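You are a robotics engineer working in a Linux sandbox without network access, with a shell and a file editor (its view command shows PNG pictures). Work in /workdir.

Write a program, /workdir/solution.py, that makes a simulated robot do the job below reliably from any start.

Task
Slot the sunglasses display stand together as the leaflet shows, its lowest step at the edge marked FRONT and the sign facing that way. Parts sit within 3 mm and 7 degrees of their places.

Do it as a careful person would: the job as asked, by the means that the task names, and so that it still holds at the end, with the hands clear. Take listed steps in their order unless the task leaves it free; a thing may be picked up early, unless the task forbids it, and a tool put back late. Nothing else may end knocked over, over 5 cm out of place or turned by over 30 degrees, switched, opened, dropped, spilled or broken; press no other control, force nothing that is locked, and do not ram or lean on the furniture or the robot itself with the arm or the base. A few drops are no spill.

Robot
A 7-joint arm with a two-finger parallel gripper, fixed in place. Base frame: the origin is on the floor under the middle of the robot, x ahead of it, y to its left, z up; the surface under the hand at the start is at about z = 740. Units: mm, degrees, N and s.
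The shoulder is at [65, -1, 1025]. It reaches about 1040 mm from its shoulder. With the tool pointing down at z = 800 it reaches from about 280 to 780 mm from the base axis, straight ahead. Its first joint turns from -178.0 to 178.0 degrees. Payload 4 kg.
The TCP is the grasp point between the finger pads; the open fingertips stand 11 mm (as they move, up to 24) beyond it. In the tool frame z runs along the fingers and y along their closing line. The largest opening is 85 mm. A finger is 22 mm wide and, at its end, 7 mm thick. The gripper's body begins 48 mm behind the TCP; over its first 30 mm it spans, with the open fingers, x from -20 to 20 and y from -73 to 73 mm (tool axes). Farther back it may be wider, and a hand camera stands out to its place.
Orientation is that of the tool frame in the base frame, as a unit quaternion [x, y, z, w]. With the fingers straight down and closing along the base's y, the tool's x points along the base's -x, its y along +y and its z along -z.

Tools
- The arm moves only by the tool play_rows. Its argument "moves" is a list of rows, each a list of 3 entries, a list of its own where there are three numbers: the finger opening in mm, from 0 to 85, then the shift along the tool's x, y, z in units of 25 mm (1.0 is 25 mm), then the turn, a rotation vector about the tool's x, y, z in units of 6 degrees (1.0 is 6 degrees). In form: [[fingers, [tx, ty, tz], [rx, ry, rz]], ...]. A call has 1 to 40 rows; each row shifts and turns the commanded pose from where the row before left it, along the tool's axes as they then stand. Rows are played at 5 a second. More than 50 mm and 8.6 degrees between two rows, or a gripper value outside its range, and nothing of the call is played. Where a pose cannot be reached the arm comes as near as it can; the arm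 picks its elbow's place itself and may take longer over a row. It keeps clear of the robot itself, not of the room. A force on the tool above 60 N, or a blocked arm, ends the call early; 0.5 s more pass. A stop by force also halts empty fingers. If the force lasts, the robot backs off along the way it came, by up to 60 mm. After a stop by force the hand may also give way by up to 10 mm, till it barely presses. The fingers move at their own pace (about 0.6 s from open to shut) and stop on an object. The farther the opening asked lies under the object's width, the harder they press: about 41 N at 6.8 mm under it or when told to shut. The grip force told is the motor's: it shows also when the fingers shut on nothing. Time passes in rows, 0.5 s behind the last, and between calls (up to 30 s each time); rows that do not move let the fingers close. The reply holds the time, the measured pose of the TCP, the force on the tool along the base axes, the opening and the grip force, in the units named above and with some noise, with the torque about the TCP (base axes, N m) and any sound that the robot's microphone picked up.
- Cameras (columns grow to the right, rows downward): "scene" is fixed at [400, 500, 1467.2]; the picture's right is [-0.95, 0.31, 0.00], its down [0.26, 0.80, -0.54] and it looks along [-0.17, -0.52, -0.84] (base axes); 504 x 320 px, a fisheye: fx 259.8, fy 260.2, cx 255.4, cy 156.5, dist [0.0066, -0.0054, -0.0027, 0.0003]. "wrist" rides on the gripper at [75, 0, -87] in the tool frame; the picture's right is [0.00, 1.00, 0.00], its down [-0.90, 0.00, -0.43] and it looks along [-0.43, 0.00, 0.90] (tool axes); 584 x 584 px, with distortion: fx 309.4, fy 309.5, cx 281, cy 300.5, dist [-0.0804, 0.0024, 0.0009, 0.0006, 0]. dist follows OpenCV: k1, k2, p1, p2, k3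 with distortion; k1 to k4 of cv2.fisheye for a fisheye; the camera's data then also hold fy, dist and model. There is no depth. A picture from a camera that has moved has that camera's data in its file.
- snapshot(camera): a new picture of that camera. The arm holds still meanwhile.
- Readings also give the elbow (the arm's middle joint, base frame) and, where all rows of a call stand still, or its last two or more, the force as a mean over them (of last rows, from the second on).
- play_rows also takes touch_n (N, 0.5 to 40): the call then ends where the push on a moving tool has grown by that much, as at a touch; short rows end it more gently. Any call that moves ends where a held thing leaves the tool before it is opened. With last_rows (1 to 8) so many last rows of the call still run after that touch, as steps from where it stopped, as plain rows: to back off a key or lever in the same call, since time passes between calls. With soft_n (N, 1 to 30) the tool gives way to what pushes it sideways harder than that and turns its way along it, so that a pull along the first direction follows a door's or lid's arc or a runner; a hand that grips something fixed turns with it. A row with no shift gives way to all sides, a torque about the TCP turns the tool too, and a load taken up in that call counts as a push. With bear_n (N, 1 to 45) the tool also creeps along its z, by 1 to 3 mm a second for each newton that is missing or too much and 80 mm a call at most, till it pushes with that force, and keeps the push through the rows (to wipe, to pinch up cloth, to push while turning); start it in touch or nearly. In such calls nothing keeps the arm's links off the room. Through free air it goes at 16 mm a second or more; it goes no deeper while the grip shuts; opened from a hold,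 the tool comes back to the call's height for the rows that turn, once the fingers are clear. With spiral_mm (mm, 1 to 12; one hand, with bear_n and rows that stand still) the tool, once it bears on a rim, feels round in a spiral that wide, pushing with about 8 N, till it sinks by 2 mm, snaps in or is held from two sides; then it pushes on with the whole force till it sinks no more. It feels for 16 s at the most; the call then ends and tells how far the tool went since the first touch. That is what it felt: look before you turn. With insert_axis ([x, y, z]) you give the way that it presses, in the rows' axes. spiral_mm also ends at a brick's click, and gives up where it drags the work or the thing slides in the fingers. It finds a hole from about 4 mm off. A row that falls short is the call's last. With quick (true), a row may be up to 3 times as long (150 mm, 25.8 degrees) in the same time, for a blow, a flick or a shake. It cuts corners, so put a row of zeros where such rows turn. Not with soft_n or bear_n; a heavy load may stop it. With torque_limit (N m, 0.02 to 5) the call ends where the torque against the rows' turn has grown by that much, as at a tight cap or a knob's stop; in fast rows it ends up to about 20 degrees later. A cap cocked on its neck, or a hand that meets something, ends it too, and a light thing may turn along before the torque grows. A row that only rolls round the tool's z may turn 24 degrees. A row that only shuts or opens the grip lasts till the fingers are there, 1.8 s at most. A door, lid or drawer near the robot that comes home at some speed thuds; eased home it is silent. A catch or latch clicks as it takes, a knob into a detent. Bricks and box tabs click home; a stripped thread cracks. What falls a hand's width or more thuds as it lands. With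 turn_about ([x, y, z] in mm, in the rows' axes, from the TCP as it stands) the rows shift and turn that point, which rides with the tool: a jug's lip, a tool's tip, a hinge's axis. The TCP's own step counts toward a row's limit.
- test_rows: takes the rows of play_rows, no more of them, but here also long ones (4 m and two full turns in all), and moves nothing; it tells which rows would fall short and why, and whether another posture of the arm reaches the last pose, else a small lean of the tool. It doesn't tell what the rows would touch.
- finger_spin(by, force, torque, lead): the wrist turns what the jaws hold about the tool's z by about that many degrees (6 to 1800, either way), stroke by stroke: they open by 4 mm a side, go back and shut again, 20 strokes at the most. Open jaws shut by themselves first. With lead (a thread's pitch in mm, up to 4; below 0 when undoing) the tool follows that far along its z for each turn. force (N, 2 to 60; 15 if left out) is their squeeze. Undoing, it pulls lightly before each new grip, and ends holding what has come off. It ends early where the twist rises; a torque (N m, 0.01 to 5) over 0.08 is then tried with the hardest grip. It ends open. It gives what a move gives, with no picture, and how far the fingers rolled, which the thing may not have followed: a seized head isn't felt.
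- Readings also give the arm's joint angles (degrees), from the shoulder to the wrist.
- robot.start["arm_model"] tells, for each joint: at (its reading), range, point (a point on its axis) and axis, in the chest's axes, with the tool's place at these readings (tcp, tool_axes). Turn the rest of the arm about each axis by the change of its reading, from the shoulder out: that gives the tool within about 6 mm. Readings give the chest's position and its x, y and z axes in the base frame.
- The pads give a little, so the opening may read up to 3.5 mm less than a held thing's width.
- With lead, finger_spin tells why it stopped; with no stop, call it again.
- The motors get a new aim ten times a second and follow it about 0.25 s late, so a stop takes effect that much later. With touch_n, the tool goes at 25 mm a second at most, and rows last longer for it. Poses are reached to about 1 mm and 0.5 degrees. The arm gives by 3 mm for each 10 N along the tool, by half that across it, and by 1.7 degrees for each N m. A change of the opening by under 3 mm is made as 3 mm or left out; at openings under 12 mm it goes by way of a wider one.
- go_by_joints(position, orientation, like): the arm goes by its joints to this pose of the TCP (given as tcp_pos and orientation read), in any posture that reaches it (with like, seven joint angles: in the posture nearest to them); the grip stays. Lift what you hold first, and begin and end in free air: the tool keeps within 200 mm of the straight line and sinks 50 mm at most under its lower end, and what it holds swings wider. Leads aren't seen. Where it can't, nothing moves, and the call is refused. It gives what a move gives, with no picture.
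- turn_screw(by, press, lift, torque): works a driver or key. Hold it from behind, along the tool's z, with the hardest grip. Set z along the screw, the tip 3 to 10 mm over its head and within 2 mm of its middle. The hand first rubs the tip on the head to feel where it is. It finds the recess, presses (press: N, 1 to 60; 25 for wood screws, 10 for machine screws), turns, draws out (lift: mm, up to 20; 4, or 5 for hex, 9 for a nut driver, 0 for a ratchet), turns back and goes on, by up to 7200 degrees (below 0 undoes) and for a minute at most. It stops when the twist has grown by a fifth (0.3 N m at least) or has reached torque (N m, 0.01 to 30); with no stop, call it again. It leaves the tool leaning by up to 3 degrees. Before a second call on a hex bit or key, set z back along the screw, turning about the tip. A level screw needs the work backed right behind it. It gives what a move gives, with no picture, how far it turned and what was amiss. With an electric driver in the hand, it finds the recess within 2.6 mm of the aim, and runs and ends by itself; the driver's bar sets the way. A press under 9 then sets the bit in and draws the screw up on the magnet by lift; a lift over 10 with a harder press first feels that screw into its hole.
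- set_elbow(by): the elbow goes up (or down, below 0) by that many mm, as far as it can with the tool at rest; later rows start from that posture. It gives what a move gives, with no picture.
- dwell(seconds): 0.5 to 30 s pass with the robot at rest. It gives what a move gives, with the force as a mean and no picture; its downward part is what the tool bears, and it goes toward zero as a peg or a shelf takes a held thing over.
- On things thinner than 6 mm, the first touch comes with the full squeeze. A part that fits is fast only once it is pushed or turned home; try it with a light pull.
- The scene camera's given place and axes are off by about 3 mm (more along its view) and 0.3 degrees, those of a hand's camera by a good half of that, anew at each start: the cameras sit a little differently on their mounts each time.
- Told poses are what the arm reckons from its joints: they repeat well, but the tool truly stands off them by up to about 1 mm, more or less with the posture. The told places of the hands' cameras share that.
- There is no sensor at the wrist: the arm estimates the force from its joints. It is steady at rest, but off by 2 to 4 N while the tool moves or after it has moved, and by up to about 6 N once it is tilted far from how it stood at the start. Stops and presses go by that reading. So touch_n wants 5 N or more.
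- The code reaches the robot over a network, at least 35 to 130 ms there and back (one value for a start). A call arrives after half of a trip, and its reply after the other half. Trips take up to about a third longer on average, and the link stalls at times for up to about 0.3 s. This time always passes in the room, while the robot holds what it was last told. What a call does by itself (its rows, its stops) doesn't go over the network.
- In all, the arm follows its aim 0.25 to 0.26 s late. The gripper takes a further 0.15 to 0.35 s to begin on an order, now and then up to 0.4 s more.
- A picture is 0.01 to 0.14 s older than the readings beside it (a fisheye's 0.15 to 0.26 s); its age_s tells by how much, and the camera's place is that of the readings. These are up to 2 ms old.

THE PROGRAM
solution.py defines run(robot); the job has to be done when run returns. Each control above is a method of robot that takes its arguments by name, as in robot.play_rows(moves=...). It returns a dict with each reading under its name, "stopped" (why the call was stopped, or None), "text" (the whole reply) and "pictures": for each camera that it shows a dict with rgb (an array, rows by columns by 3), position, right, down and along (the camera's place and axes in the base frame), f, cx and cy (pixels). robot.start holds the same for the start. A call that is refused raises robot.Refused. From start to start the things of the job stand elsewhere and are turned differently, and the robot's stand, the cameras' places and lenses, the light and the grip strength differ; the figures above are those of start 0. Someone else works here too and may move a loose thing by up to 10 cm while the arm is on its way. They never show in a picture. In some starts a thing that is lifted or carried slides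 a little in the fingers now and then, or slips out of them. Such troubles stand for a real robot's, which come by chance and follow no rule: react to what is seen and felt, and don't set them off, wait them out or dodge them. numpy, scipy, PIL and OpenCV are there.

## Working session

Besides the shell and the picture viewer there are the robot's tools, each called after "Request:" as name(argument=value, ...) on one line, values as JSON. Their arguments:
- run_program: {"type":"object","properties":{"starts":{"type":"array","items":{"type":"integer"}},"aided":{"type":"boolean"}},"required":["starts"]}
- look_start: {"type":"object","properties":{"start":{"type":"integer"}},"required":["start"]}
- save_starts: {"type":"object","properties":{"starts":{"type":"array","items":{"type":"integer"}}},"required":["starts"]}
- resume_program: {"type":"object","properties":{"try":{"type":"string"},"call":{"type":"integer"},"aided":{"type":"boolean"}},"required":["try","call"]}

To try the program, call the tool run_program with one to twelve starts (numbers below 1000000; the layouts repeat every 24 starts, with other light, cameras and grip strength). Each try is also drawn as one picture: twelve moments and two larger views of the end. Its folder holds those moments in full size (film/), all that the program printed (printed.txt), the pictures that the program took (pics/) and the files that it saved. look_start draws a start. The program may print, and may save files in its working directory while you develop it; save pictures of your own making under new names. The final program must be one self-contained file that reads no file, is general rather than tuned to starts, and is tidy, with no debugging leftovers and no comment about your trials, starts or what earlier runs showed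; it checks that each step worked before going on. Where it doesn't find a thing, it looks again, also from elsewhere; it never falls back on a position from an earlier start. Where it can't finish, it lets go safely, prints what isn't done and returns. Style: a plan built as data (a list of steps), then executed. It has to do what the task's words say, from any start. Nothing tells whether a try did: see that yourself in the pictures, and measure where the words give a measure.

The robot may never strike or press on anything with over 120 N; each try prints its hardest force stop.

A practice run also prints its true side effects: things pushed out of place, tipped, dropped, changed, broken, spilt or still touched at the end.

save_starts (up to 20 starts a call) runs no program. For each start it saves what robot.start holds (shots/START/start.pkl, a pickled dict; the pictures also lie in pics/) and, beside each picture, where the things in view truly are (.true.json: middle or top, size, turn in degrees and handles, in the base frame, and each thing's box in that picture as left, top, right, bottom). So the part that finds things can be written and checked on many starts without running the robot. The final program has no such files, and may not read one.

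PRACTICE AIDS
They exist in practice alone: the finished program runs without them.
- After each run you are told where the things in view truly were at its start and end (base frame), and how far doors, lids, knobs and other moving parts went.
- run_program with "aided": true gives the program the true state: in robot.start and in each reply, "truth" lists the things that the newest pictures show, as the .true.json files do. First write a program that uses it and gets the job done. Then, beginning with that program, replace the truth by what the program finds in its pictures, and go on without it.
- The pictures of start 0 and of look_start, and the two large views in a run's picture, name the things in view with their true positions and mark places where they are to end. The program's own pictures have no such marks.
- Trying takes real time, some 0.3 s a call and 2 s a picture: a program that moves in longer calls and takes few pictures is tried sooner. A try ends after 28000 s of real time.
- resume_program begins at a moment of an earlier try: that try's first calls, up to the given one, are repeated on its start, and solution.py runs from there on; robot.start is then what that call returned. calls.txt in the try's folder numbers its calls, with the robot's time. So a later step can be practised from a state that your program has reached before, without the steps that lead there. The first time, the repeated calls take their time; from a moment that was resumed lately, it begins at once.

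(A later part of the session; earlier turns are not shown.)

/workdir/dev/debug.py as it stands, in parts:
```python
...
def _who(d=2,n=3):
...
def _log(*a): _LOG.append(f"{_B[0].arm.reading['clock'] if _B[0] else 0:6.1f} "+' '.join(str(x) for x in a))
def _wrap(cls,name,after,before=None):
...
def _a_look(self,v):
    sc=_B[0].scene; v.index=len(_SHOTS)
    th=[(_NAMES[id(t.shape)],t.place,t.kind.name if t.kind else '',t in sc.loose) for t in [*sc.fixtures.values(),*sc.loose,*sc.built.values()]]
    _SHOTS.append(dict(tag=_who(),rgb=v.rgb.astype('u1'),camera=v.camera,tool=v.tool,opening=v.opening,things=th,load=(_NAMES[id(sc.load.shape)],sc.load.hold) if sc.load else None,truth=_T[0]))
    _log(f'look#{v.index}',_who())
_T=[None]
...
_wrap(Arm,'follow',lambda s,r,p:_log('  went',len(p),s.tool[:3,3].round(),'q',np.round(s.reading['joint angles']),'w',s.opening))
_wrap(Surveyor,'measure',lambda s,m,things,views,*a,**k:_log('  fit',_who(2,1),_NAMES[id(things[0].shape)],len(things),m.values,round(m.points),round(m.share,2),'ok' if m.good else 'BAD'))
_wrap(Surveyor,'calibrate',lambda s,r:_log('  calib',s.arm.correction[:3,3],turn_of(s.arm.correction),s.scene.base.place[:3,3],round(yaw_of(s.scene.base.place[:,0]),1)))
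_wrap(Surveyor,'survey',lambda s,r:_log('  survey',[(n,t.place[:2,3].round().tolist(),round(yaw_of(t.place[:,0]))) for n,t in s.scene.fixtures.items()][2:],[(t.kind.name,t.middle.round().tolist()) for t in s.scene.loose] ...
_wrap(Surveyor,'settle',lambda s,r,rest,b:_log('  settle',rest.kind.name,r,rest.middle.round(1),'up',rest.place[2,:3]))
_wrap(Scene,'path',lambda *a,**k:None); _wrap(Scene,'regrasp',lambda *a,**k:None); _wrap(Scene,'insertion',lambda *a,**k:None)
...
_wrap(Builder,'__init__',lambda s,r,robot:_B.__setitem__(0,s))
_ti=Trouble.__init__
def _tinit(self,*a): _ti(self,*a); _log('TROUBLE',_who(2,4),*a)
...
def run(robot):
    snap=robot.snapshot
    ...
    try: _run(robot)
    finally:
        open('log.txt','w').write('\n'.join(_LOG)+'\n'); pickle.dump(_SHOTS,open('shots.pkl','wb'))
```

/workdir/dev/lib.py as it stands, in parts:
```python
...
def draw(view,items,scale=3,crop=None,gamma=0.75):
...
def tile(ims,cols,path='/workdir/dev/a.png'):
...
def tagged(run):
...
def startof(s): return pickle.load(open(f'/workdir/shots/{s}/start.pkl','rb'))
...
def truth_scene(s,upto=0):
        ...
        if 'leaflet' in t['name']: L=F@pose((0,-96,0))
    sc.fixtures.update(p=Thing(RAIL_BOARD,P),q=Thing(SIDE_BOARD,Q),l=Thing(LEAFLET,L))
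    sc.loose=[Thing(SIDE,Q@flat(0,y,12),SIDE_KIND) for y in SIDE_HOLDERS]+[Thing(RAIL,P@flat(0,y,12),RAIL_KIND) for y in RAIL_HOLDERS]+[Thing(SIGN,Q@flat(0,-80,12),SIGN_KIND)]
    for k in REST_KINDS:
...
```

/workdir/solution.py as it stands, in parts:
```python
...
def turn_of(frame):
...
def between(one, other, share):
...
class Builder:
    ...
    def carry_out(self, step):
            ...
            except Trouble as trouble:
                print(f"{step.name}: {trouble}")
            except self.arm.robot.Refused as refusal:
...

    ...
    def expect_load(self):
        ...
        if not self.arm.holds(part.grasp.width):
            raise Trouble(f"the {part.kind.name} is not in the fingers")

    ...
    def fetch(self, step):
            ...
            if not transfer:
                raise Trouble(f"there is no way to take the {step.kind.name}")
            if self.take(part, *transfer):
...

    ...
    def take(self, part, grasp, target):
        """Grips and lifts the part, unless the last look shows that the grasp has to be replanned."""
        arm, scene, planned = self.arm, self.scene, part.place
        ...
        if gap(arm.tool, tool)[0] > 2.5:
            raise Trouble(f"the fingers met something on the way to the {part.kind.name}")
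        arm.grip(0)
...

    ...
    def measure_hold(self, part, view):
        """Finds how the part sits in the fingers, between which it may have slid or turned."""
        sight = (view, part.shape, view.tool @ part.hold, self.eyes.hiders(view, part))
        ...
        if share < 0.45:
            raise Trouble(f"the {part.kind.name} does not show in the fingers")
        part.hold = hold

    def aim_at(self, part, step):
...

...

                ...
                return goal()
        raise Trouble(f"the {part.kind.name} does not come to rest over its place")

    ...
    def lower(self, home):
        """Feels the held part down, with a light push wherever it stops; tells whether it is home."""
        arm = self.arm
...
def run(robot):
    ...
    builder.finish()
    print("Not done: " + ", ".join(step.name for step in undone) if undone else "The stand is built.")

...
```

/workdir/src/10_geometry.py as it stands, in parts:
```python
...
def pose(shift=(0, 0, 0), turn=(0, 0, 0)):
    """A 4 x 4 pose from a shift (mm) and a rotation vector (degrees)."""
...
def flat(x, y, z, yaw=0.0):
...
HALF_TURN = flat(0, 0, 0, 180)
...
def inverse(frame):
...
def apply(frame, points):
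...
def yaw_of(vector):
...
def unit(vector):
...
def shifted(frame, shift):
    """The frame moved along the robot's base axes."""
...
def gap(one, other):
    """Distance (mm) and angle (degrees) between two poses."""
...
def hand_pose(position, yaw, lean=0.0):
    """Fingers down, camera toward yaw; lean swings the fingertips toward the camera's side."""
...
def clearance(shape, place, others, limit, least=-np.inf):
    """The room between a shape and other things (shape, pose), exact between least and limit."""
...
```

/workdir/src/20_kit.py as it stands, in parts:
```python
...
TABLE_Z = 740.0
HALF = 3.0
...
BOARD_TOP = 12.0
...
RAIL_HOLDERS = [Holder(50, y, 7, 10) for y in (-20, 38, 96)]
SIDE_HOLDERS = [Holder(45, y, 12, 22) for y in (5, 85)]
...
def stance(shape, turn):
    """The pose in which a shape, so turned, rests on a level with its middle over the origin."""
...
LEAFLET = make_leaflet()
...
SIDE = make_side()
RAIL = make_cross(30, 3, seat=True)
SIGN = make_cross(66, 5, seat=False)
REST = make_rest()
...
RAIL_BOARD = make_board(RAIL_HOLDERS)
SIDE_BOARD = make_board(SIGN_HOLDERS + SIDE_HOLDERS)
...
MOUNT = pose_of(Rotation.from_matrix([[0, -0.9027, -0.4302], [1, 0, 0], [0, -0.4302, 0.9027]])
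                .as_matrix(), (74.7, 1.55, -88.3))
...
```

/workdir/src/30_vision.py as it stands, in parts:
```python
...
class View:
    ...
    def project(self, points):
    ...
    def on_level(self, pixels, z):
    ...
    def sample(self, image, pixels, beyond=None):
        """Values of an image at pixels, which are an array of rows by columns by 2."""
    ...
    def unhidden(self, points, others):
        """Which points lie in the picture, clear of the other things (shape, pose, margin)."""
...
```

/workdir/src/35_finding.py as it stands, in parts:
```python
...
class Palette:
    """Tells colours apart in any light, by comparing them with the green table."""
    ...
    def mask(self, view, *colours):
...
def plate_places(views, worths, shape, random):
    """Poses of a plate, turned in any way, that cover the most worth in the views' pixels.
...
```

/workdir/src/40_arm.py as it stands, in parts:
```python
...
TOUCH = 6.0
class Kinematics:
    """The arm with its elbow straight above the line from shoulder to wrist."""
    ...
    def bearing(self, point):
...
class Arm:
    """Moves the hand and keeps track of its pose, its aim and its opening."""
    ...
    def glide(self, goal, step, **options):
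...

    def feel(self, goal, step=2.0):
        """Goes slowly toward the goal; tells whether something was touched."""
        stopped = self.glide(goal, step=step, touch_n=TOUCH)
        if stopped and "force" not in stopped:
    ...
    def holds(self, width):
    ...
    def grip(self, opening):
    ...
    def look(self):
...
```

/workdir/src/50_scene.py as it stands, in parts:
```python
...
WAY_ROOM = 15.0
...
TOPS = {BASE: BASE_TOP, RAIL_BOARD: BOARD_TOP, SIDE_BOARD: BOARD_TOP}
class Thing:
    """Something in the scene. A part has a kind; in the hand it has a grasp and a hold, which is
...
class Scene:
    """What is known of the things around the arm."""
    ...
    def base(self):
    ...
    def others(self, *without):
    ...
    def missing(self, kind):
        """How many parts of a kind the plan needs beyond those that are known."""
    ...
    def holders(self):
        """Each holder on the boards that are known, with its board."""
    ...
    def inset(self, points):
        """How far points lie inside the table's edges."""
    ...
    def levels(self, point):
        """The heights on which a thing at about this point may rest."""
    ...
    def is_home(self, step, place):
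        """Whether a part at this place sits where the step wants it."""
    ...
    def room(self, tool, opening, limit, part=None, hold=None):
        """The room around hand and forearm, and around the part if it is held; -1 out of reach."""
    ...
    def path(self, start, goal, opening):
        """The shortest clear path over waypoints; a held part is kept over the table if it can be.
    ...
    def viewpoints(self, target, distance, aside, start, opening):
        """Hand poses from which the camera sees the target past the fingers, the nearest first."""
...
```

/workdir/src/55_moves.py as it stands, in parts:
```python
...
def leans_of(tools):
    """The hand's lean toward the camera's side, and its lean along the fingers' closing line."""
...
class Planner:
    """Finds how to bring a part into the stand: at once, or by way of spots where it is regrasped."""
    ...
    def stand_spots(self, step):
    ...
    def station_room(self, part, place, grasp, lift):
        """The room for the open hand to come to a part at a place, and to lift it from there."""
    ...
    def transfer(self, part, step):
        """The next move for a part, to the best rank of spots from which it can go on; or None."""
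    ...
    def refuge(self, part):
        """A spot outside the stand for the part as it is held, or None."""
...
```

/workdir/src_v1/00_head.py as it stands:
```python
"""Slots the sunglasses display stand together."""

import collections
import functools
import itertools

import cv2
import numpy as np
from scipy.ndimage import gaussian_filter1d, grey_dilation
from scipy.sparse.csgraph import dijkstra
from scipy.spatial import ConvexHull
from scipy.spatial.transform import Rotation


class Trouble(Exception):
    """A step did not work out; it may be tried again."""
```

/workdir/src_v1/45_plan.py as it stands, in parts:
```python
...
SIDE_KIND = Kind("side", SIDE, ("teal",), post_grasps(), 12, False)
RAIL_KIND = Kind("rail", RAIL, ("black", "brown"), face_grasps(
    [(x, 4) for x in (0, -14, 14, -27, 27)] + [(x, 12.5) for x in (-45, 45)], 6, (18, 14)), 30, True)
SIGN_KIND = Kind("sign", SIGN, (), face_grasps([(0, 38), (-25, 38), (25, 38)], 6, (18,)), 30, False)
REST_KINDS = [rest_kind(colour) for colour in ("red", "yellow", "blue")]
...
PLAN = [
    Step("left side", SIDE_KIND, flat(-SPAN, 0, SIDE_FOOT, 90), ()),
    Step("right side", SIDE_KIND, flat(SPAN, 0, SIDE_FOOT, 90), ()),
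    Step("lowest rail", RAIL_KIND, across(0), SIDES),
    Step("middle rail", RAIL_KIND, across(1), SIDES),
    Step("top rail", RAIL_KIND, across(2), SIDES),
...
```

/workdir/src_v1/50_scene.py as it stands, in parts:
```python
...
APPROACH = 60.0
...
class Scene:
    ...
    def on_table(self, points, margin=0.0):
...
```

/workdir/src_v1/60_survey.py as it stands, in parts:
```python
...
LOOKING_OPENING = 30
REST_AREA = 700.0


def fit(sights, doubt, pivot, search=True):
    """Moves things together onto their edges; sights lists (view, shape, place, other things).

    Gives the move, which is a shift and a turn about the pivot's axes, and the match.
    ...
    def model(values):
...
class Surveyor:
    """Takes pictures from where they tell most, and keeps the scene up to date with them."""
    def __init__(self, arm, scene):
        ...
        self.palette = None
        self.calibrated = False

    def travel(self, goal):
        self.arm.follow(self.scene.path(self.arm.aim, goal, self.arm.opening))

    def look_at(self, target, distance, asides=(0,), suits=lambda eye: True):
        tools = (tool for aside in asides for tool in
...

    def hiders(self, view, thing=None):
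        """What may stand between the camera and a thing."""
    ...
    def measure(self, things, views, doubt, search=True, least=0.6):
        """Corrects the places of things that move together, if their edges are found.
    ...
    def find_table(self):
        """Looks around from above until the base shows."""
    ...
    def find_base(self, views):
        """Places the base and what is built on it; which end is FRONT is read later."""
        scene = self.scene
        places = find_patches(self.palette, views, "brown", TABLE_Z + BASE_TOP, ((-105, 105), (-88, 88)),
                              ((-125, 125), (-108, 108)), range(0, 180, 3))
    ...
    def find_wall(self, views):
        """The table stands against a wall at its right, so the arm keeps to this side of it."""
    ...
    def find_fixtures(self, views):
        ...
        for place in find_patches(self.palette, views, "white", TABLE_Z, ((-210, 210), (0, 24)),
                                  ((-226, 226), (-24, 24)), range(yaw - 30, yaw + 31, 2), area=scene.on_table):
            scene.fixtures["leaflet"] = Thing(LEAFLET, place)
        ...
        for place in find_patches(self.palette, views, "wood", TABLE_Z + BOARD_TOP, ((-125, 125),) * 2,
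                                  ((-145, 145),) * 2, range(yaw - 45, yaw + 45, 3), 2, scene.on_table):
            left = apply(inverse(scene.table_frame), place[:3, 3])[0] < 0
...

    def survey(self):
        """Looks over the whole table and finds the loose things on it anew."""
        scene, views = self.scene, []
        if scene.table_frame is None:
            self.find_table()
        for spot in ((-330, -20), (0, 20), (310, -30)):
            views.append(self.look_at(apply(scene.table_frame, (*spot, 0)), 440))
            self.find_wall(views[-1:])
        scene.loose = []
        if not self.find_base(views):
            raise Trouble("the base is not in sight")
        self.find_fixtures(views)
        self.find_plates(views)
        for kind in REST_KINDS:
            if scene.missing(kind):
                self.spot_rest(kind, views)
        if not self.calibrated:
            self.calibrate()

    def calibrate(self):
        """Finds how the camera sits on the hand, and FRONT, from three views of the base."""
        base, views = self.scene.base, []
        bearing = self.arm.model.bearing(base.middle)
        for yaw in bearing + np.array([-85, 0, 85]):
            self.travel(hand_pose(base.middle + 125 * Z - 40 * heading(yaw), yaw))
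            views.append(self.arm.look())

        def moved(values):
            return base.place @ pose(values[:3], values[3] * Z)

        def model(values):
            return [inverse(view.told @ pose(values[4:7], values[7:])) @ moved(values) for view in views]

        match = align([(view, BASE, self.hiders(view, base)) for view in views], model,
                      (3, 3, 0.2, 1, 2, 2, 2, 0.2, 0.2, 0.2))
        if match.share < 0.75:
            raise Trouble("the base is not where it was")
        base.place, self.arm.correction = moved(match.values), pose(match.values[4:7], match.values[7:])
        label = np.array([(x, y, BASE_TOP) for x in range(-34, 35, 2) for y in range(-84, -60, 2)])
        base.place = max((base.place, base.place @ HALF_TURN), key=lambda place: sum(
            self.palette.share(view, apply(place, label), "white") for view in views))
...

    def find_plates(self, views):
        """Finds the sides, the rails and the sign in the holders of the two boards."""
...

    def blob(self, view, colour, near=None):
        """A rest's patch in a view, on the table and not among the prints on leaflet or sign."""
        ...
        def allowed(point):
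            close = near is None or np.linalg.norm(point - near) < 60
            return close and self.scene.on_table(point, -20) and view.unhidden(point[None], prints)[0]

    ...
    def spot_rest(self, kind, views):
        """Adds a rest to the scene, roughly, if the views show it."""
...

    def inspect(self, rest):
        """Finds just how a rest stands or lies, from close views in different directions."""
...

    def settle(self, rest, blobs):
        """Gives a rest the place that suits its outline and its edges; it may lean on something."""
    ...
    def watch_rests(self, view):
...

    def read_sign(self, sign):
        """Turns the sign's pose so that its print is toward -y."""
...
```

```bash
cd /workdir; python3 - <<'P'
def sub(p,a,b,n=1):
    s=open(p).read(); assert s.count(a)>=1,(p,a); open(p,'w').write(s.replace(a,b) if n==0 else s.replace(a,b,n))
def cut(p,a,b,new):
    s=open(p).read(); i=s.index(a); j=s.index(b,i) if b else len(s); open(p,'w').write(s[:i]+new+s[j:])
v='src/60_survey.py'
sub(v,'REST_AREA = 700.0\n','''REST_AREA = 700.0
# Where to look, from the base: first in any case, and then while something is missing.
SURVEY = (((-330, -20), (0, 20), (310, -30)),
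          ((420, 130), (120, 60), (-120, 60), (-440, 130)),
          ((-300, -90), (0, 100), (300, -90)))
''')
cut(v,'    def look_at(','    def hiders(','''    def look_at(self, target, distance, earlier=(), suits=lambda eye: True):
        """A view of the target from a clearly different direction than the earlier views."""
        for aside in (0.3, -0.3, 0, 0.6, -0.6) if distance < 300 else (0, 0.4, -0.4):
            for tool in self.scene.viewpoints(target, distance, aside, self.arm.aim, self.arm.opening):
                eye = (tool @ MOUNT)[:3, 3]
                if suits(eye) and all(unit(eye - target) @ unit(view.eye - target) < 0.88 for view in earlier):
                    self.travel(tool)
                    return self.arm.look()
        raise Trouble("there is no place to look from")

''')
sub(v,'area=scene.on_table)','area=on_table)')
sub(v,'2, scene.on_table)','2, on_table)')
sub(v,'''        scene = self.scene
        yaw = round(''','''        def on_table(points):
            return scene.inset(points) > 0

        scene = self.scene
        yaw = round(''')
cut(v,'    def survey(','    def calibrate(','''    def survey(self):
        """Looks over the table and finds all the things on it anew."""
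        scene, views = self.scene, []
        if scene.table_frame is None:
            self.find_table()
        for spots in SURVEY:
            earlier = list(views)
            for spot in spots:
                target = apply(scene.table_frame, (*spot, 0))
                views.append(self.look_at(target, 440, suits=lambda eye: all(
                    np.linalg.norm(eye - view.eye) > 130 for view in earlier)))
                self.find_wall(views[-1:])
            self.find_things(views)
            if not self.calibrated:
                self.calibrate()
                for view in views:
                    view.camera = view.told @ self.arm.correction
                self.find_things(views)
            for name, part in list(scene.built.items()):
                if not self.confirm(part, views):
                    del scene.built[name]
            self.find_strays(views)
            if not any(scene.missing(step.kind) > 0 for step in PLAN):
                return

    def find_things(self, views):
        self.scene.loose = []
        if not self.find_base(views):
            raise Trouble("the base is not in sight")
        self.find_fixtures(views)
        for board, holder in self.scene.holders():
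            kind = next(kind for kind in PLATE_KINDS if holder in kind.holders)
            if self.scene.missing(kind) > 0:
                self.spot_in_holder(kind, board.place @ flat(0, holder.y, BOARD_TOP), views)
        for kind in REST_KINDS:
            if self.scene.missing(kind) > 0:
                self.spot_rest(kind, views)

    def find_strays(self, views):
        """Adds the plates that are neither in their holders nor in the stand, roughly."""
        for kind in PLATE_KINDS:
            for _ in range(self.scene.missing(kind)):
                part = Thing(kind.shape, None, kind)
                if self.place_plate(part, views, []) > 0.75:
                    self.scene.loose.append(part)

''')
sub(v,'        self.calibrated = False\n','        self.calibrated = False\n        self.random = np.random.default_rng(0)\n')
cut(v,'    def find_plates(','    def blob(','''    def spot_in_holder(self, kind, place, views):
        """Adds a plate to the scene if the views show it standing at about this place."""
        turns = (pose(), HALF_TURN) if kind is SIDE_KIND else (pose(),)
        parts = [Thing(kind.shape, place @ turn, kind) for turn in turns]
        matches = [self.measure([part], views, (5, 2, 0, 1, 0, 1)) for part in parts]
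        match, part = max(zip(matches, parts), key=lambda pair: pair[0].share)
        if match.good:
            part.measured = match.worst > 0.5 and kind is not SIGN_KIND
            self.scene.loose.append(part)

    def worth(self, view, part):
        """How much each pixel speaks for or against a plate there; nothing where it could hide."""
        own = self.palette.mask(view, *part.kind.colours)
        ground = self.palette.mask(view, "table", "wood", "brown")
        columns, rows = np.meshgrid(*[np.arange(1.5, size, 4) for size in own.shape[::-1]])
        points = view.on_level(np.c_[columns.ravel(), rows.ravel()], TABLE_Z)
        hiders = [(shape, place, margin + 2.5) for shape, place, margin in self.hiders(view, part)
                  if shape not in TOPS]
        clear = (self.scene.inset(points) > -5) & view.unhidden(points, hiders)
        clear = cv2.resize(clear.reshape(rows.shape).astype(np.float32), own.shape[::-1])
        return cv2.GaussianBlur((own - (1 - own) * (0.3 + 0.7 * ground)) * clear, (0, 0), 1.5)

    def place_plate(self, plate, views, guesses):
        """Gives a plate the place that suits its colour and its edges best; tells how well."""
        worths = [self.worth(view, plate) for view in views]
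        found = plate_places(views, worths, plate.shape, self.random)
        outcomes = [(0.0, plate.place)]
        for plate.place in guesses + [place for _, place in found[:5]]:
            match = self.measure([plate], views, (2.5, 2.5, 2.5, 3, 1.5, 1.5), least=0)
            outcomes.append((min(match.points / 100, 1) * (match.share + 0.5 * match.worst), plate.place))
        score, plate.place = max(outcomes, key=lambda outcome: outcome[0])
        return score

    def settle_plate(self, plate, views):
        """Places a plate exactly, flat on the level under it if it is nearly so."""
        guess = plate.place
        plate.measured = self.place_plate(plate, views, [guess]) > 1.0
        if not plate.measured:
            plate.place = guess
            return False
        up, middle = plate.place[:3, 1] * np.sign(plate.place[2, 1]), plate.middle
        for level in self.scene.levels(middle):
            if abs(middle[2] - level - HALF) < 2 and up[2] > 0.9997:
                flatten = pose((*middle[:2], level + HALF), np.degrees(np.cross(up, Z))) @ pose(-middle)
                plate.place = flatten @ plate.place
        if plate.shape is SIGN:
            face = self.printed_face(plate, views)
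            plate.place, plate.measured = plate.place @ (HALF_TURN if face > 0 else pose()), face != 0
        return plate.measured

    def printed_face(self, sign, views):
        """-1 or 1 for the face, along y, that bears the sign's print; 0 if no view tells."""
        x, z = np.meshgrid(np.arange(-54, 54), np.arange(14, 60))
        inks = {}
        for view in views:
            facing = unit(view.eye - sign.middle) @ sign.place[:3, 1]
            points = apply(sign.place, np.dstack([x, np.full(x.shape, np.sign(facing) * HALF), z]))
            seen = view.unhidden(points.reshape(-1, 3), self.hiders(view, sign)).reshape(x.shape)
            if abs(facing) > 0.4 and seen.mean() > 0.75:
                shade = view.sample(view.rgb, view.project(points)).mean(-1)
                ink = (shade < 0.7 * np.median(shade, axis=1, keepdims=True))[seen].mean()
                inks[np.sign(facing)] = max(ink, inks.get(np.sign(facing), 0))
        face = max(inks, key=inks.get, default=0)
        return face if inks.get(face, 0) > 0.025 else -face

''')
sub(v,'self.scene.on_table(point, -20) and','self.scene.inset(point) > -20 and')
cut(v,'    def inspect(','    def settle(','''    def inspect(self, part):
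        """Finds just how a loose part stands or lies, from close views in different directions."""
        if not (self.inspect_rest if part.shape is REST else self.inspect_plate)(part):
            raise Trouble(f"the {part.kind.name} is not where it was")

    def inspect_plate(self, plate):
        def faces(eye):
            return abs(unit(eye - plate.middle) @ plate.place[:3, 1]) > 0.45

        views = []
        for _ in range(4):
            views.append(self.look_at(plate.middle, 280, views, lambda eye: len(views) % 2 or faces(eye)))
            if len(views) > 1 and self.settle_plate(plate, views):
                return True
        return False

    def inspect_rest(self, rest):
        blobs, views, point = [], [], rest.middle
        for _ in range(4):
            views.append(self.look_at(point, 190, views))
            if blob := self.blob(views[-1], rest.kind.colours[0]):
                if np.linalg.norm(blob.point - point) > 35:
                    blobs, views = [], views[-1:]
                blobs, point = blobs + [blob], blob.point
            if len(blobs) > 1 and self.settle_rest(rest, blobs):
                return True
        return False

''')
sub(v,'def settle(self','def settle_rest(self')
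cut(v,'    def read_sign(',None,'''    # ---- the parts in the stand

    def shows_home(self, part, views):
        """Whether the views show a part of the stand in its place, and the sign facing FRONT."""
        self.measure(self.scene.stand, views, (1, 1, 0, 0, 0, 0.4))
        placed = part.place
        match = self.measure([part], views, (1.2, 1.2, 1, 1.5, 0.7, 0.8))
        home = match.good and match.worst > 0.45 and self.scene.is_home(part.step, part.place)
        home = home and (part.shape is not SIGN or self.printed_face(part, views) < 0)
        part.place = placed
        return home

    def confirm(self, part, views):
        """Whether a part of the stand is in its place; it gets closer looks if the views do not show it."""
        def in_front(eye):
            return unit(eye - part.middle) @ self.scene.base.place[:3, 1] < -0.45

        closer = []
        while not self.shows_home(part, closer[-1:] or views):
            if len(closer) == 2:
                return False
            closer.append(self.look_at(part.middle, 260, closer, in_front))
        return True
''')
P
cat > src/70_job.py <<'P'
# ---------------------------------------------------------------- building

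MOVES_PER_STEP = 16
TROUBLES_PER_STEP = 9
NUDGES = ((0, 0), (0, 0), (0.9, 0.6), (-0.9, -0.6), (0.9, -0.6), (-0.9, 0.6))


class Builder:
    """Carries out the steps of a plan."""

    def __init__(self, robot):
        self.arm = Arm(robot)
        self.scene = Scene(self.arm.model)
        self.planner = Planner(self.scene)
        self.eyes = Surveyor(self.arm, self.scene)
        self.failures = (Trouble, robot.Refused)

    def undone(self, plan):
        return [step for step in plan if step.name not in self.scene.built]

    def carry_out(self, plan):
        """Works on the first step that is not done, until a look at the whole stand finds none."""
        moves, troubles, surveyed = collections.Counter(), collections.Counter(), False
        while self.undone(plan) or not surveyed:
            step = (self.undone(plan) or plan[-1:])[0]
            if moves[step.name] == MOVES_PER_STEP or troubles[step.name] == TROUBLES_PER_STEP:
                return
            try:
                if surveyed:
                    moves[step.name] += 1
                    self.advance(step)
                    surveyed = bool(self.undone(plan))
                else:
                    self.free_hand()
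                    self.eyes.survey()
                    surveyed = True
            except self.failures as trouble:
                print(f"{step.name}: {trouble}")
                troubles[step.name] += 1
                surveyed = False

    def advance(self, step):
        """Moves the step's part once: into the stand, or to where it can be grasped better."""
        scene = self.scene
        parts = [part for part in scene.loose if part.kind is step.kind]
        if scene.missing(step.kind) > 0:
            raise Trouble(f"a {step.kind.name} is not in sight")
        for part in sorted(parts, key=lambda p: (p.upright, np.linalg.norm(p.middle - scene.base.middle))):
            self.study(part)
            if part not in scene.loose:
                return
            if scene.is_home(step, part.place):
                return self.accept(part, step)
            if transfer := self.planner.transfer(part, step):
                if self.take(part, transfer.grasp, transfer.lift):
                    self.put(part, transfer.spot)
                return
        raise Trouble(f"there is no way to take the {step.kind.name}")

    def study(self, part):
        """Looks closely at a part and at its neighbours, as far as they are only roughly known."""
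        for other in [other for other in self.scene.loose if not other.measured]:
            if other is part or clearance(other.shape, other.place, [(part.shape, part.place)], 40) < 35:
                self.eyes.inspect(other)

    def accept(self, part, step):
        """Counts a part to the stand once a picture shows it in its place."""
        self.scene.loose.remove(part)
        part.step, self.scene.built[step.name] = step, part
        if not self.eyes.confirm(part, [self.arm.look()]):
            del self.scene.built[step.name]
            self.scene.loose.append(part)
            raise Trouble(f"the {part.kind.name} does not sit in its place")

    # ---- taking a part

    def take(self, part, grasp, lift):
        """Grips and lifts the part, unless the last look shows that the grasp has to be replanned."""
        arm, scene, planned = self.arm, self.scene, part.place
        arm.grip(grasp.opening)
        self.eyes.travel(planned @ grasp.hand @ pose(-APPROACH * Z))
        view = arm.look()
        in_holder = part.upright and part.shape is not REST
        doubt = (3, 2.5, 0.1, 1, 0.1, 1) if in_holder else (0.8, 0.8, 0.15, 0.2, 0.2, 0.8)
        match = self.eyes.measure([part], [view], doubt, least=0.55)
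        part.measured = match.good and match.worst > 0.35
        self.eyes.watch_rests(view)
        if (part not in scene.loose or not part.measured or gap(planned, part.place)[0] > 8
                or self.planner.station_room(part, part.place, grasp, lift) < 0.5):
            return False
        tool = part.place @ grasp.hand
        arm.move(tool @ pose(-46 * Z))
        arm.feel(tool, 4.5)
        if gap(arm.tool, tool)[0] > 2.5:
            raise Trouble(f"the fingers met something on the way to the {part.kind.name}")
        arm.grip(0)
        scene.loose.remove(part)
        part.grasp, part.hold, scene.load = grasp, inverse(arm.tool) @ part.place, part
        part.hold[1, 3] -= (part.hold @ grasp.hand)[1, 3]
        self.expect_load()
        if arm.feel(shifted(arm.aim, lift), 6, 12):
            arm.glide(tool, 4)
            self.release(part)
            raise Trouble(f"the {part.kind.name} is caught on something")
        self.expect_load()
        return True

    def expect_load(self):
        part = self.scene.load
        if not self.arm.holds(part.grasp.width):
            raise Trouble(f"the {part.kind.name} is not in the fingers")

    def release(self, part):
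        self.arm.grip(part.grasp.opening)
        part.place, part.measured, self.scene.load = self.arm.tool @ part.hold, False, None
        self.scene.loose.append(part)
        self.arm.move(self.arm.aim @ pose(-APPROACH * Z), 12)

    # ---- putting a part in or down

    def measure_hold(self, part, view):
        """Finds how the part sits in the fingers, between which it may have slid or turned."""
        hiders, pivot, outcomes = self.eyes.hiders(view, part), view.tool @ pose(10 * Z), []
        for slide, turn, start in ((0.15, 0.6, 0), (1.2, 2, 0), (5, 6, 0), (5, 6, 15), (5, 6, -15)):
            place = pivot @ pose(turn=start * Y) @ inverse(pivot) @ view.tool @ part.hold
            move, match = fit([(view, part.shape, place, hiders)], (slide, 0.25, slide, 0.5, turn, 0.4), pivot)
            score = match.share + 0.3 * match.worst - 0.04 * min(len(outcomes), 3)
            outcomes.append((score, inverse(view.tool) @ move @ place))
            if score > 1.12 or len(outcomes) == 3 and max(score for score, _ in outcomes) > 0.9:
                break
        score, hold = max(outcomes, key=lambda outcome: outcome[0])
        if score < 0.6:
            raise Trouble(f"the {part.kind.name} does not show in the fingers")
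        part.hold = hold

    def measure_spot(self, spot, view):
        """Corrects the places of the things that make up a spot, as this view shows them."""
        carriers = [thing for thing, _ in spot.ties]
        if spot.entry:
            group = self.scene.stand if spot.step else carriers
            if not self.eyes.measure(group, [view], (1.5, 1.5, 0, 0, 0, 0.5), least=0.5).good:
                raise Trouble(f"the {'stand' if spot.step else 'holder'} is not where it was")
        for part in [thing for thing in carriers if thing.step]:
            self.eyes.measure([part], [view], (0.4, 0.4, 0, 0, 0, 0), search=False)

    def aim_at(self, part, spot):
        """Holds the part just over its spot, as the camera shows both."""
        for _ in range(4):
            self.eyes.travel(shifted(spot.place, spot.rise) @ inverse(part.hold))
            self.expect_load()
            view = self.arm.look()
            self.measure_hold(part, view)
            self.measure_spot(spot, view)
            distance, angle = gap(view.tool @ part.hold, shifted(spot.place, spot.rise))
            if distance < 3.5 and angle < 2:
                return
        raise Trouble(f"the {part.kind.name} does not come to rest over its place")

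    def lower(self, home):
        """Feels the held part down, with a light push wherever it stops; tells whether it is home."""
        arm = self.arm
        for _ in range(5):
            arm.feel(shifted(arm.aim, (home[2, 3] - 6 - arm.aim[2, 3]) * Z))
            stop = arm.tool[2, 3]
            arm.glide(shifted(arm.aim, -4 * Z), 1.5)
            sunk = stop - arm.tool[2, 3]
            arm.glide(shifted(arm.aim, (arm.tool[2, 3] - 0.7 - arm.aim[2, 3]) * Z), 3)
            if sunk < 1.2 or arm.tool[2, 3] < home[2, 3] - 4:
                break
        return abs(arm.tool[2, 3] - home[2, 3]) < 4

    def put(self, part, spot):
        arm = self.arm
        for nudge in NUDGES:
            self.aim_at(part, spot)
            home = spot.place @ pose((*nudge, 0)) @ inverse(part.hold)
            arm.move(shifted(home, (spot.entry + 4) * Z), 6)
            if self.lower(home):
                self.release(part)
                if spot.step:
                    part.place = spot.place
                    self.accept(part, spot.step)
                return
            self.expect_load()
            arm.move(shifted(arm.aim, (home[2, 3] - arm.aim[2, 3]) * Z + spot.rise), 5)
        raise Trouble(f"the {part.kind.name} does not go into its place")

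    # ---- getting out of trouble

    def free_hand(self):
        """Puts away whatever the hand holds, and gets it clear of the things around it."""
        arm, scene = self.arm, self.scene
        if scene.load and not arm.holds(scene.load.grasp.width):
            arm.grip(min(max(arm.opening + 10, scene.load.grasp.opening), 85))
            scene.load = None
        if scene.load:
            spot = self.planner.refuge(scene.load)
            if spot is None:
                raise Trouble(f"there is no place for the {scene.load.kind.name}")
            self.put(scene.load, spot)
        elif scene.table_frame is not None and scene.room(arm.aim, arm.opening, WAY_ROOM) < WAY_ROOM:
            arm.glide(arm.aim @ pose(-40 * Z), 8, touch_n=2 * TOUCH)
        arm.grip(LOOKING_OPENING)

    def withdraw(self):
        """Lets go of anything still held, on whatever is below it if need be, and takes the hand up."""
        arm, scene = self.arm, self.scene
        with contextlib.suppress(*self.failures):
            self.free_hand()
        with contextlib.suppress(*self.failures):
            if scene.load:
                arm.feel(shifted(arm.aim, (TABLE_Z - arm.aim[2, 3]) * Z), 5)
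                self.release(scene.load)
            if arm.tool[2, 3] < TABLE_Z + 250:
                self.eyes.look_at(scene.base.middle, 440)


def run(robot):
    builder = Builder(robot)
    builder.carry_out(PLAN)
    builder.withdraw()
    undone = [step.name for step in builder.undone(PLAN)]
    print("Not done: " + ", ".join(undone) if undone else "The stand is built.")
P
python3 - <<'P'
def sub(p,a,b,n=1):
    s=open(p).read(); assert s.count(a)>=1,(p,a); open(p,'w').write(s.replace(a,b) if n==0 else s.replace(a,b,n))
sub('src/00_head.py','import functools','import contextlib\nimport functools')
sub('src/40_arm.py','def feel(self, goal, step=2.0):','def feel(self, goal, step=2.0, force=TOUCH):')
sub('src/40_arm.py','touch_n=TOUCH)','touch_n=force)')
sub('dev/lib.py',"""    sc.fixtures.update(p=Thing(RAIL_BOARD,P),q=Thing(SIDE_BOARD,Q),l=Thing(LEAFLET,L))
    sc.loose=[Thing(SIDE,Q@flat(0,y,12),SIDE_KIND) for y in SIDE_HOLDERS]+[Thing(RAIL,P@flat(0,y,12),RAIL_KIND) for y in RAIL_HOLDERS]""","""    sc.fixtures.update({'rail board':Thing(RAIL_BOARD,P),'side board':Thing(SIDE_BOARD,Q),'leaflet':Thing(LEAFLET,L)})
    sc.loose=[Thing(SIDE,Q@flat(0,h.y,12),SIDE_KIND) for h in SIDE_HOLDERS]+[Thing(RAIL,P@flat(0,h.y,12),RAIL_KIND) for h in RAIL_HOLDERS]""")
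P
cat >> dev/lib.py <<'P'
def scene_of(run,v):
    """The scene as the program knew it at a logged view."""
    s=int(run.split('start')[-1]); sc=Scene(Kinematics(startof(s%24))); K={k.name:k for k in PLATE_KINDS+REST_KINDS}
    N={'BASE':'base','RAIL_BOARD':'rail board','SIDE_BOARD':'side board','LEAFLET':'leaflet','WALL':'wall','TABLE':'table','COLUMN':'column'}
    for n,p,k,l in v.extra['things']:
        t=Thing(globals()[n],p,K.get(k))
        if not k: sc.fixtures[N[n]]=t
        elif l: sc.loose.append(t)
        else: t.step=PLAN[len(sc.built)]; sc.built[t.step.name]=t
    sc.table_frame=sc.base.place; sc.table_extent=v.extra.get('extent',np.array([[-590,-226],[595,500]]))
    return sc
def eyes_of(run,v):
    e=Surveyor(None,scene_of(run,v)); e.palette=Palette(tagged(run)[0]); return e
def simulate(sc,step,part,tool):
    pl=Planner(sc); line=''; t0=time.time(); ok=False
    for k in range(5):
        f=pl.transfer(part,step)
        if not f: line+=' FAIL'; break
        g,lift,spot=f; target=spot.place
        try:
            p1=sc.path(tool,part.place@g.hand@pose(-APPROACH*Z),g.opening)
            sc.loose.remove(part); sc.load=part; part.hold=inverse(g.hand)
            p2=sc.path(shifted(part.place@g.hand,lift),shifted(target@g.hand,spot.rise),g.width)
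        except Trouble: line+=' NOPATH'; p1=p2=[]
        a,b=leans_of(part.place@g.hand)[0],leans_of(target@g.hand)[0]
        line+=' '+('' if spot.step else 'H' if spot.entry else 'U' if target[2,2]>.9 else 'L')+f'{a:.0f}'+(f'>{b:.0f}' if abs(a-b)>3 else '')+(f'w{g.width}' if g.width not in (6,20,24) else '')+('~' if np.linalg.norm(lift)>33 else '')+(f'({len(p1)}{len(p2)})' if max(len(p1),len(p2))>3 else '')
        sc.load=None; tool=target@g.hand@pose(-APPROACH*Z); part.place=target
        if part not in sc.loose: sc.loose.append(part)
        if spot.step: ok=True; break
        if target[2,2]>.9 and part.shape is REST: part.place=flat(*target[:2,3],740,yaw_of(target[:,0]))
    sc.loose.remove(part); part.place=pl.stand_spots(step)[0].place; part.step=step; sc.built[step.name]=part
    return line+(f'[{time.time()-t0:.0f}s]' if time.time()-t0>6 else ''),tool
P
cat > dev/plantest.py <<'P'
from lib import *
from multiprocessing import Pool
def one(s):
    sc=truth_scene(s)
    if not sc: return f'{s} -'
    line=f'{s}:'; tool=hand_pose(sc.base.place[:3,3]+(0,0,250),sc.model.bearing(sc.base.place[:3,3]))
    for step in PLAN:
        l,tool=simulate(sc,step,min([p for p in sc.loose if p.kind is step.kind],key=lambda p:np.linalg.norm(p.middle-sc.base.middle)),tool); line+=l+' |'
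    return line
for l in Pool(2).map(one,[int(a) for a in sys.argv[1:]] or range(24)): print(l)
P
export OMP_NUM_THREADS=1 OPENBLAS_NUM_THREADS=1; time python3 dev/plantest.py 0 8 12 14
```

```text
0: 25 | 25 | 6 | 6 | 0 | 0 | L6 U-29>66 0 | 0 | 0 |
8: 25 | 15 | 0 | 0 | 18 | L-9>10 U30>-46 0 | 0 | 0 | 6 |
12: 25 | 25 | 6 | 6 | 0 | U-29>66 0 | L4 U-44>51 0 | L-5~ U30>-46 0 | 6 |
14: 25 | 25 | 0 | 0 | 6 | 0 | L9 U-39>56 0 | U-29>66 0 | 6 |
real	0m13.972s
user	0m25.744s
sys	0m0.294s
```

```bash
cd /workdir; cat > dev/falltest.py <<'P'
from lib import *
from multiprocessing import Pool
def one(job):
    k,seed=job; r=np.random.default_rng(seed*10+k); s=[0,2,5,7,8,12,14,22][seed%8]
    sc=truth_scene(s); pl=Planner(sc)
    sc.loose=[p for p in sc.loose if p.shape is not REST]
    for step in PLAN[:k]:
        p=[p for p in sc.loose if p.kind is step.kind]
        p=p[0] if p else Thing(REST,None,step.kind)
        if p in sc.loose: sc.loose.remove(p)
        p.place=pl.stand_spots(step)[0].place; p.step=step; sc.built[step.name]=p
    step=PLAN[k]; part=[p for p in sc.loose if p.kind is step.kind][0]; oth=sc.others(part)
    while 1:
        pt=apply(sc.base.place,(r.uniform(-50,380)*(1 if step.kind is RAIL_KIND else -1),r.uniform(-130,110),0))
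        place=flat(*pt,r.uniform(0,360))@stance(part.shape,r.choice([-90,90])*X)
        for h in (0,12,18,22,34):
            c=clearance(part.shape,shifted(place,h*Z),oth,5)
            if c>-.1: break
        if -.1<c<.1: break
    part.place=shifted(place,h*Z)
    l,_=simulate(sc,step,part,hand_pose(sc.base.place[:3,3]+(0,0,300),sc.model.bearing(sc.base.place[:3,3])))
    return f'{seed}h{h}:{l}'
if __name__=='__main__':
  with Pool(2) as P:
    for k in map(int,sys.argv[2:]): print(PLAN[k].name,' | '.join(P.map(one,[(k,s) for s in range(int(sys.argv[1]))],1)),flush=True)
P
export OMP_NUM_THREADS=1 OPENBLAS_NUM_THREADS=1; time python3 dev/falltest.py 16 0 1 3 8
cat > dev/t.py <<'P'
from lib import *
ims=[]
for run,idx,kind,drop in (('013_start5',[12,13,14],SIDE_KIND,0),('013_start7',[24,25,26],RAIL_KIND,0),('013_start7',[24,25,26],RAIL_KIND,1)):
    vs=tagged(run); e=eyes_of(run,vs[idx[-1]+1]); vs=[vs[i] for i in idx]
    if drop: e.scene.built.popitem(); e.scene.loose.append(part)
    part=Thing(kind.shape,None,kind); t=time.time()
    sc=e.place_plate(part,vs,[]); print(run,sc,part.middle,part.place[2,:3],time.time()-t)
    ims.append(cv2.resize(draw(vs[1],[(part.shape,part.place)],2),(584,584))[:400]); ims.append(np.dstack([(128+127*e.worth(vs[1],part)).astype('u1')]*3)[:400])
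tile(ims[::2]+ims[1::2],3)
P
python3 dev/t.py
```

```text
left side 0h34: FAIL | 1h18: H-45>45 20w68 | 2h18: -20>70w68 | 3h18: -45>45w68 | 4h34: FAIL | 5h18: H-40>50 15 | 6h18: H-40>50 10 | 7h18: L-0w68 -45>45w68 | 8h18: L-0w68 H-40>50 10 | 9h18: -40>50 | 10h34: FAIL | 11h18: -45>45 | 12h34: FAIL | 13h12: H-35>55w68 15 | 14h12: -40>50~ | 15h18: L-0w68 -30>60
right side 0h12: NOPATH H-40>50w68 25 | 1h18: L-0w68 -40>50 | 2h34: L30 50>-40w68 | 3h18: L-5w68 50>-40w68 | 4h34: FAIL | 5h34: -35>55 | 6h12: L-0w68~(14) -45>45 | 7h18: -40>50 | 8h18: L-0w68 45>-45w68 | 9h34: FAIL | 10h34: H-30>60w68 25 | 11h34: L-0w68 -40>50 | 12h12: -40>50 | 13h18: L0w68 45>-45w68 | 14h12: H45>-45w68 25 | 15h18: NOPATH L0 -40>50(43)
middle rail 0h18: NOPATH L-5w30 H-40>50w30 60>-30 | 1h18: L5w30 H-30>60w30 66>-24 | 2h12: H-35>55w30 66>-24 | 3h12: L5w30~ H65>-25w30 54>-36 | 4h12: L5w30~ H-40>50w30 66>-24 | 5h18: L0w30~ H-40>50w30 66>-24 | 6h22: H-40>50w30 66>-24 | 7h18: H-35>55w30~ 66>-24 | 8h18: L5w30 H-40>50w30 60>-30 | 9h22: H-25>65w30 66>-24 | 10h12: H45>-45w30~ 66>-24 | 11h18: L-10w30~ H-45>45w30 54>-36 | 12h12: H-40>50w30 66>-24 | 13h22: H-40>50w30 66>-24 | 14h18: FAIL | 15h18: H-40>50w30~ 66>-24
sign 0h34: L-0w66 H-35>55w66 48>-42 | 1h34: L10w66 H-30>60w66 66>-24 | 2h34: H50>-40w66 60>-30 | 3h12: H-35>55w66~ -42>48 | 4h12: H-35>55w66 60>-30 | 5h34: H-45>45w66 66>-24 | 6h18: NOPATH L-0w66 H-40>50w66 48>-42 | 7h18: NOPATH L-0w66 H-35>55w66 -42>48 | 8h34: L0w66 H-40>50w66 48>-42 | 9h34: H45>-45w66 66>-24 | 10h34: H-45>45w66 54>-36 | 11h34: H45>-45w66 -30>60(42) | 12h34: H45>-45w66 60>-30 | 13h12: H55>-35w66 48>-42 | 14h12: L5w66 H-40>50w66 60>-30 | 15h34: L5w66 H-35>55w66 48>-42
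013_start5 1.2413032591555828 [305.73 599.59 778.73] [-0.23 -0.95  0.2 ] 1.738616704940796
013_start7 1.4195573914373774 [587.73 146.2  755.51] [ 0.01 -1.    0.05] 1.8483943939208984
013_start7 0.981620581478817 [379.98 352.18 788.6 ] [-0.19  0.05 -0.98] 1.7389752864837646
real	0m48.278s
user	1m31.436s
sys	0m0.103s
```

View /workdir/dev/a.png

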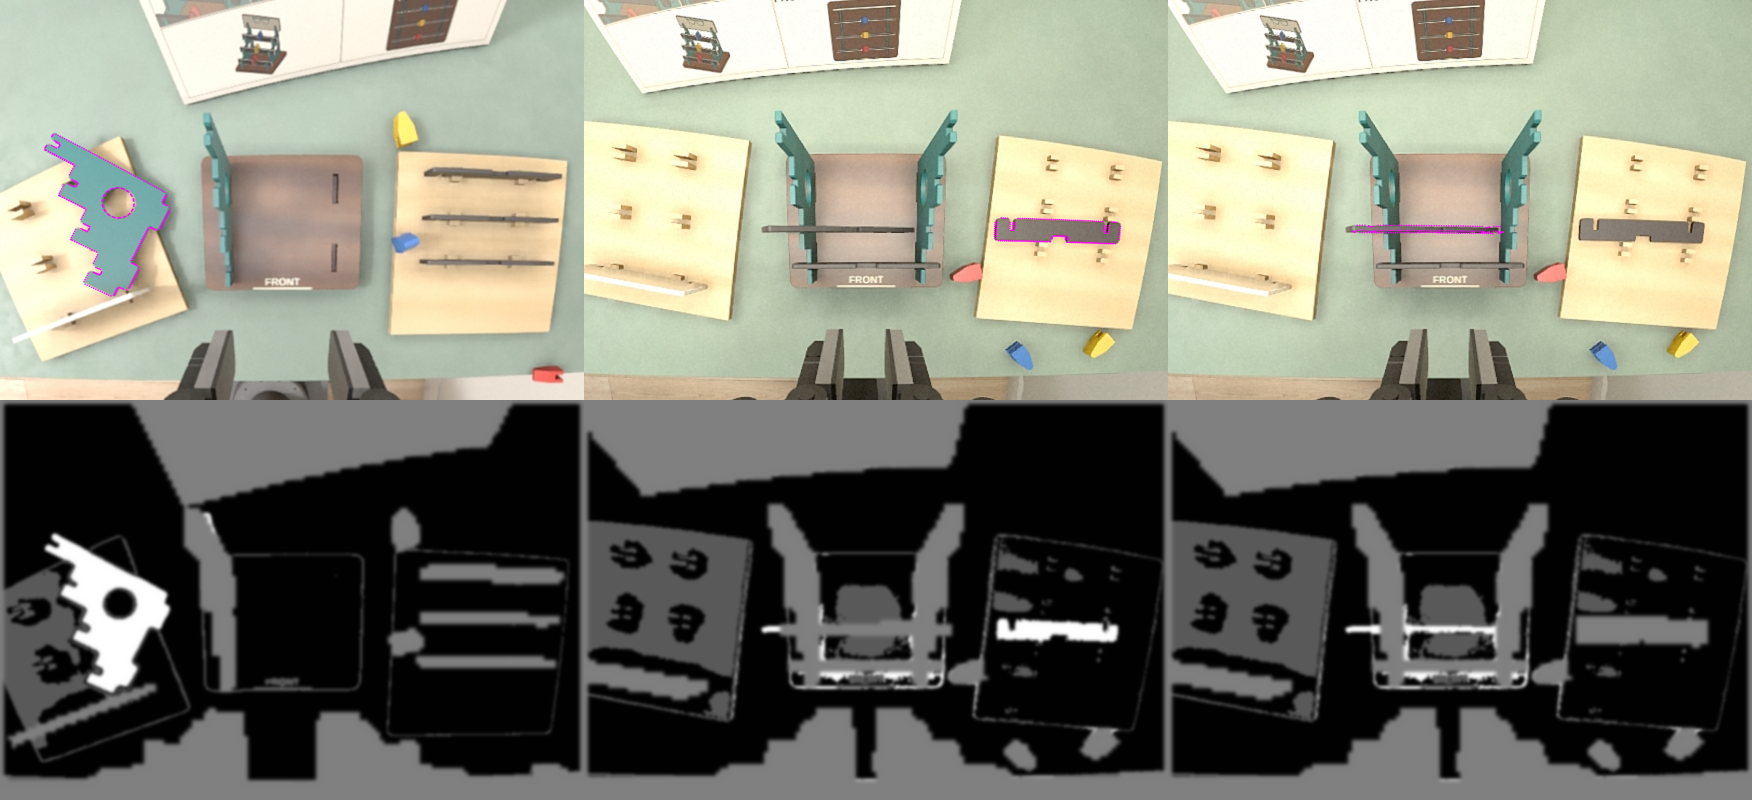

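```bash
cd /workdir; cat > dev/mk.sh <<'P'
#!/bin/bash
# mk.sh [final | drop indices, e.g. 0 3 8] [upto=N]
cd /workdir
python3 - "$@" <<'Q'
import glob,sys
s='\n\n\n'.join(open(f).read().strip('\n') for f in sorted(glob.glob('src/*.py')))+'\n'
if 'final' not in sys.argv:
    s+='\n_DROPS=%r\n'%[int(a) for a in sys.argv[1:] if a.isdigit()]
    s+=''.join('PLAN_%s\n'%a for a in sys.argv[1:] if '=' in a)+open('dev/debug.py').read()
open('solution.py','w').write(s); compile(s,'solution.py','exec'); print(len(s.split('\n')),'lines')
Q
P
python3 - <<'P'
p='dev/debug.py'; s=open(p).read()
i=s.index("_wrap(Surveyor,'settle'"); j=s.index("_ti=Trouble")
s=s[:i]+'''_wrap(Surveyor,'settle_rest',lambda s,r,rest,b:_log('  settle',rest.kind.name,r,rest.middle.round(1),'up',rest.place[2,:3]))
_wrap(Surveyor,'settle_plate',lambda s,r,rest,b:_log('  settle',rest.kind.name,r,rest.middle.round(1),'up',rest.place[2,:3]))
_wrap(Surveyor,'place_plate',lambda s,r,p,v,g:_log('  place_plate',p.kind.name,round(r,2),None if p.place is None else (p.middle.round(1),p.place[2,:3])))
_wrap(Surveyor,'shows_home',lambda s,r,p,v:r or _log('  NOT shown home',p.step.name,len(v)))
_wrap(Scene,'path',lambda *a,**k:None)
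def _a_tr(s,r,part,step):
    if not r: return _log('no transfer',step.name)
    g,lift,spot=r
    _log('transfer',step.name,'lean',np.round(leans_of(part.place@g.hand)),'>',np.round(leans_of(spot.place@g.hand)),'w',g.width,g.opening,'tcp in part',g.hand[:3,3].round(),'lift',lift.round(),'to','stand' if spot.step else 'holder' if spot.entry else 'table',spot.place[:3,3].round(),'up',spot.place[2,:3].round(1))
_wrap(Planner,'transfer',_a_tr)
_wrap(Builder,'take',lambda s,r,*a:_log('  took',r))
_H=[None]
def _a_hold(s,r,part,v):
    e=part.hold@inverse(_H[0]); c=pose(10*Z); e=inverse(c)@e@c; _log('  hold',e[:3,3],turn_of(e))
_wrap(Builder,'measure_hold',_a_hold,lambda s,part,v:_H.__setitem__(0,part.hold))
_fit=fit
def fit(*a,**k):
    r=_fit(*a,**k)
    if 'measure_hold' in _who(1,2): _log('  fit hold',r[1].values,round(r[1].points),round(r[1].share,2),round(r[1].worst,2))
    return r
_wrap(Builder,'lower',lambda s,r,home:_log('  lower',r,'above home %.1f'%(s.arm.tool[2,3]-home[2,3])))
_wrap(Builder,'accept',lambda s,r,part,step:_log('DONE',step.name))
_wrap(Builder,'__init__',lambda s,r,robot:_B.__setitem__(0,s))
if 'PLAN_upto' in globals(): PLAN_full=list(PLAN)
_follow=Arm.follow
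def _dropping(self,path):
    b=_B[0]; k=len(b.scene.built)
    if b.scene.load and k in _DROPS:
        _DROPS.remove(k); r=np.random.default_rng(int(abs(self.tool[0,3]*1000))%100000+k)
        pts=[self.aim]+path; L=np.cumsum([0]+[gap(a,c)[0] for a,c in zip(pts,pts[1:])]); u=r.uniform(0.05,1)*L[-1]; i=np.searchsorted(L,u)
        at=between(pts[i-1],pts[i],(u-L[i-1])/(L[i]-L[i-1])); _follow(self,path[:i-1]+[at])
        self.grip(min(b.scene.load.grasp.width+14,85)); self.grip(0); _log('DROPPED at',self.tool[:3,3].round(),'%.2f'%(u/L[-1])); raise Trouble('dropped for practice')
    _follow(self,path)
Arm.follow=_dropping
'''+s[j:]
s=s.replace("round(m.share,2),'ok'","round(m.share,2),round(m.worst,2),'ok'").replace("_log('  fit',_who(2,1)","_who(2,1) not in ('settle_rest','place_plate') and _log('  fit',_who(2,1)")
s=s.replace("truth=_T[0])","truth=_T[0],extent=sc.table_extent)")
s=s.replace("if 'PLAN_upto' in globals(): PLAN_full=list(PLAN)\n","""if 'PLAN_upto' in globals():
    _co=Builder.carry_out; Builder.carry_out=lambda s,plan:_co(s,plan[:PLAN_upto])
""")
s=s.replace("    finally:\n","    except BaseException: _log('CRASH',traceback.format_exc()); raise\n    finally:\n        _log('END',len(_B[0].scene.built))\n")
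open(p,'w').write(s)
P
cat > dev/sum.py <<'P'
import sys,glob,re,pickle
for d in sorted(glob.glob('/workdir/runs/'+sys.argv[1]+'*')):
    try: L=open(d+'/log.txt').read().split('\n')
    except Exception: print(d,'no log'); continue
    low=[l.split()[-1] for l in L if ' lower ' in l and 'above' in l]
    print(d.split('/')[-1],' '.join(L[-2].split()),'looks',sum('look#' in l for l in L),'takes',sum(' took ' in l for l in L),'lower',' '.join(low))
    prev=None;n=0
    for l in L:
        if any(k in l for k in ('TROUBLE','CRASH','DROPPED','took False','Error')+tuple(sys.argv[2:])) and 'for practice' not in l:
            t=re.sub(r'\s+',' ',l).replace('<carry_out','').replace('<run','').replace('; the commanded pose is now the measured one','')
            if t.split()[1:]!=prev and n<(40 if sys.argv[2:] else 12): print('   ',t[:170]); n+=1
            prev=t.split()[1:]
P
dev/mk.sh 1 3 8
```

```text
2084 lines
```

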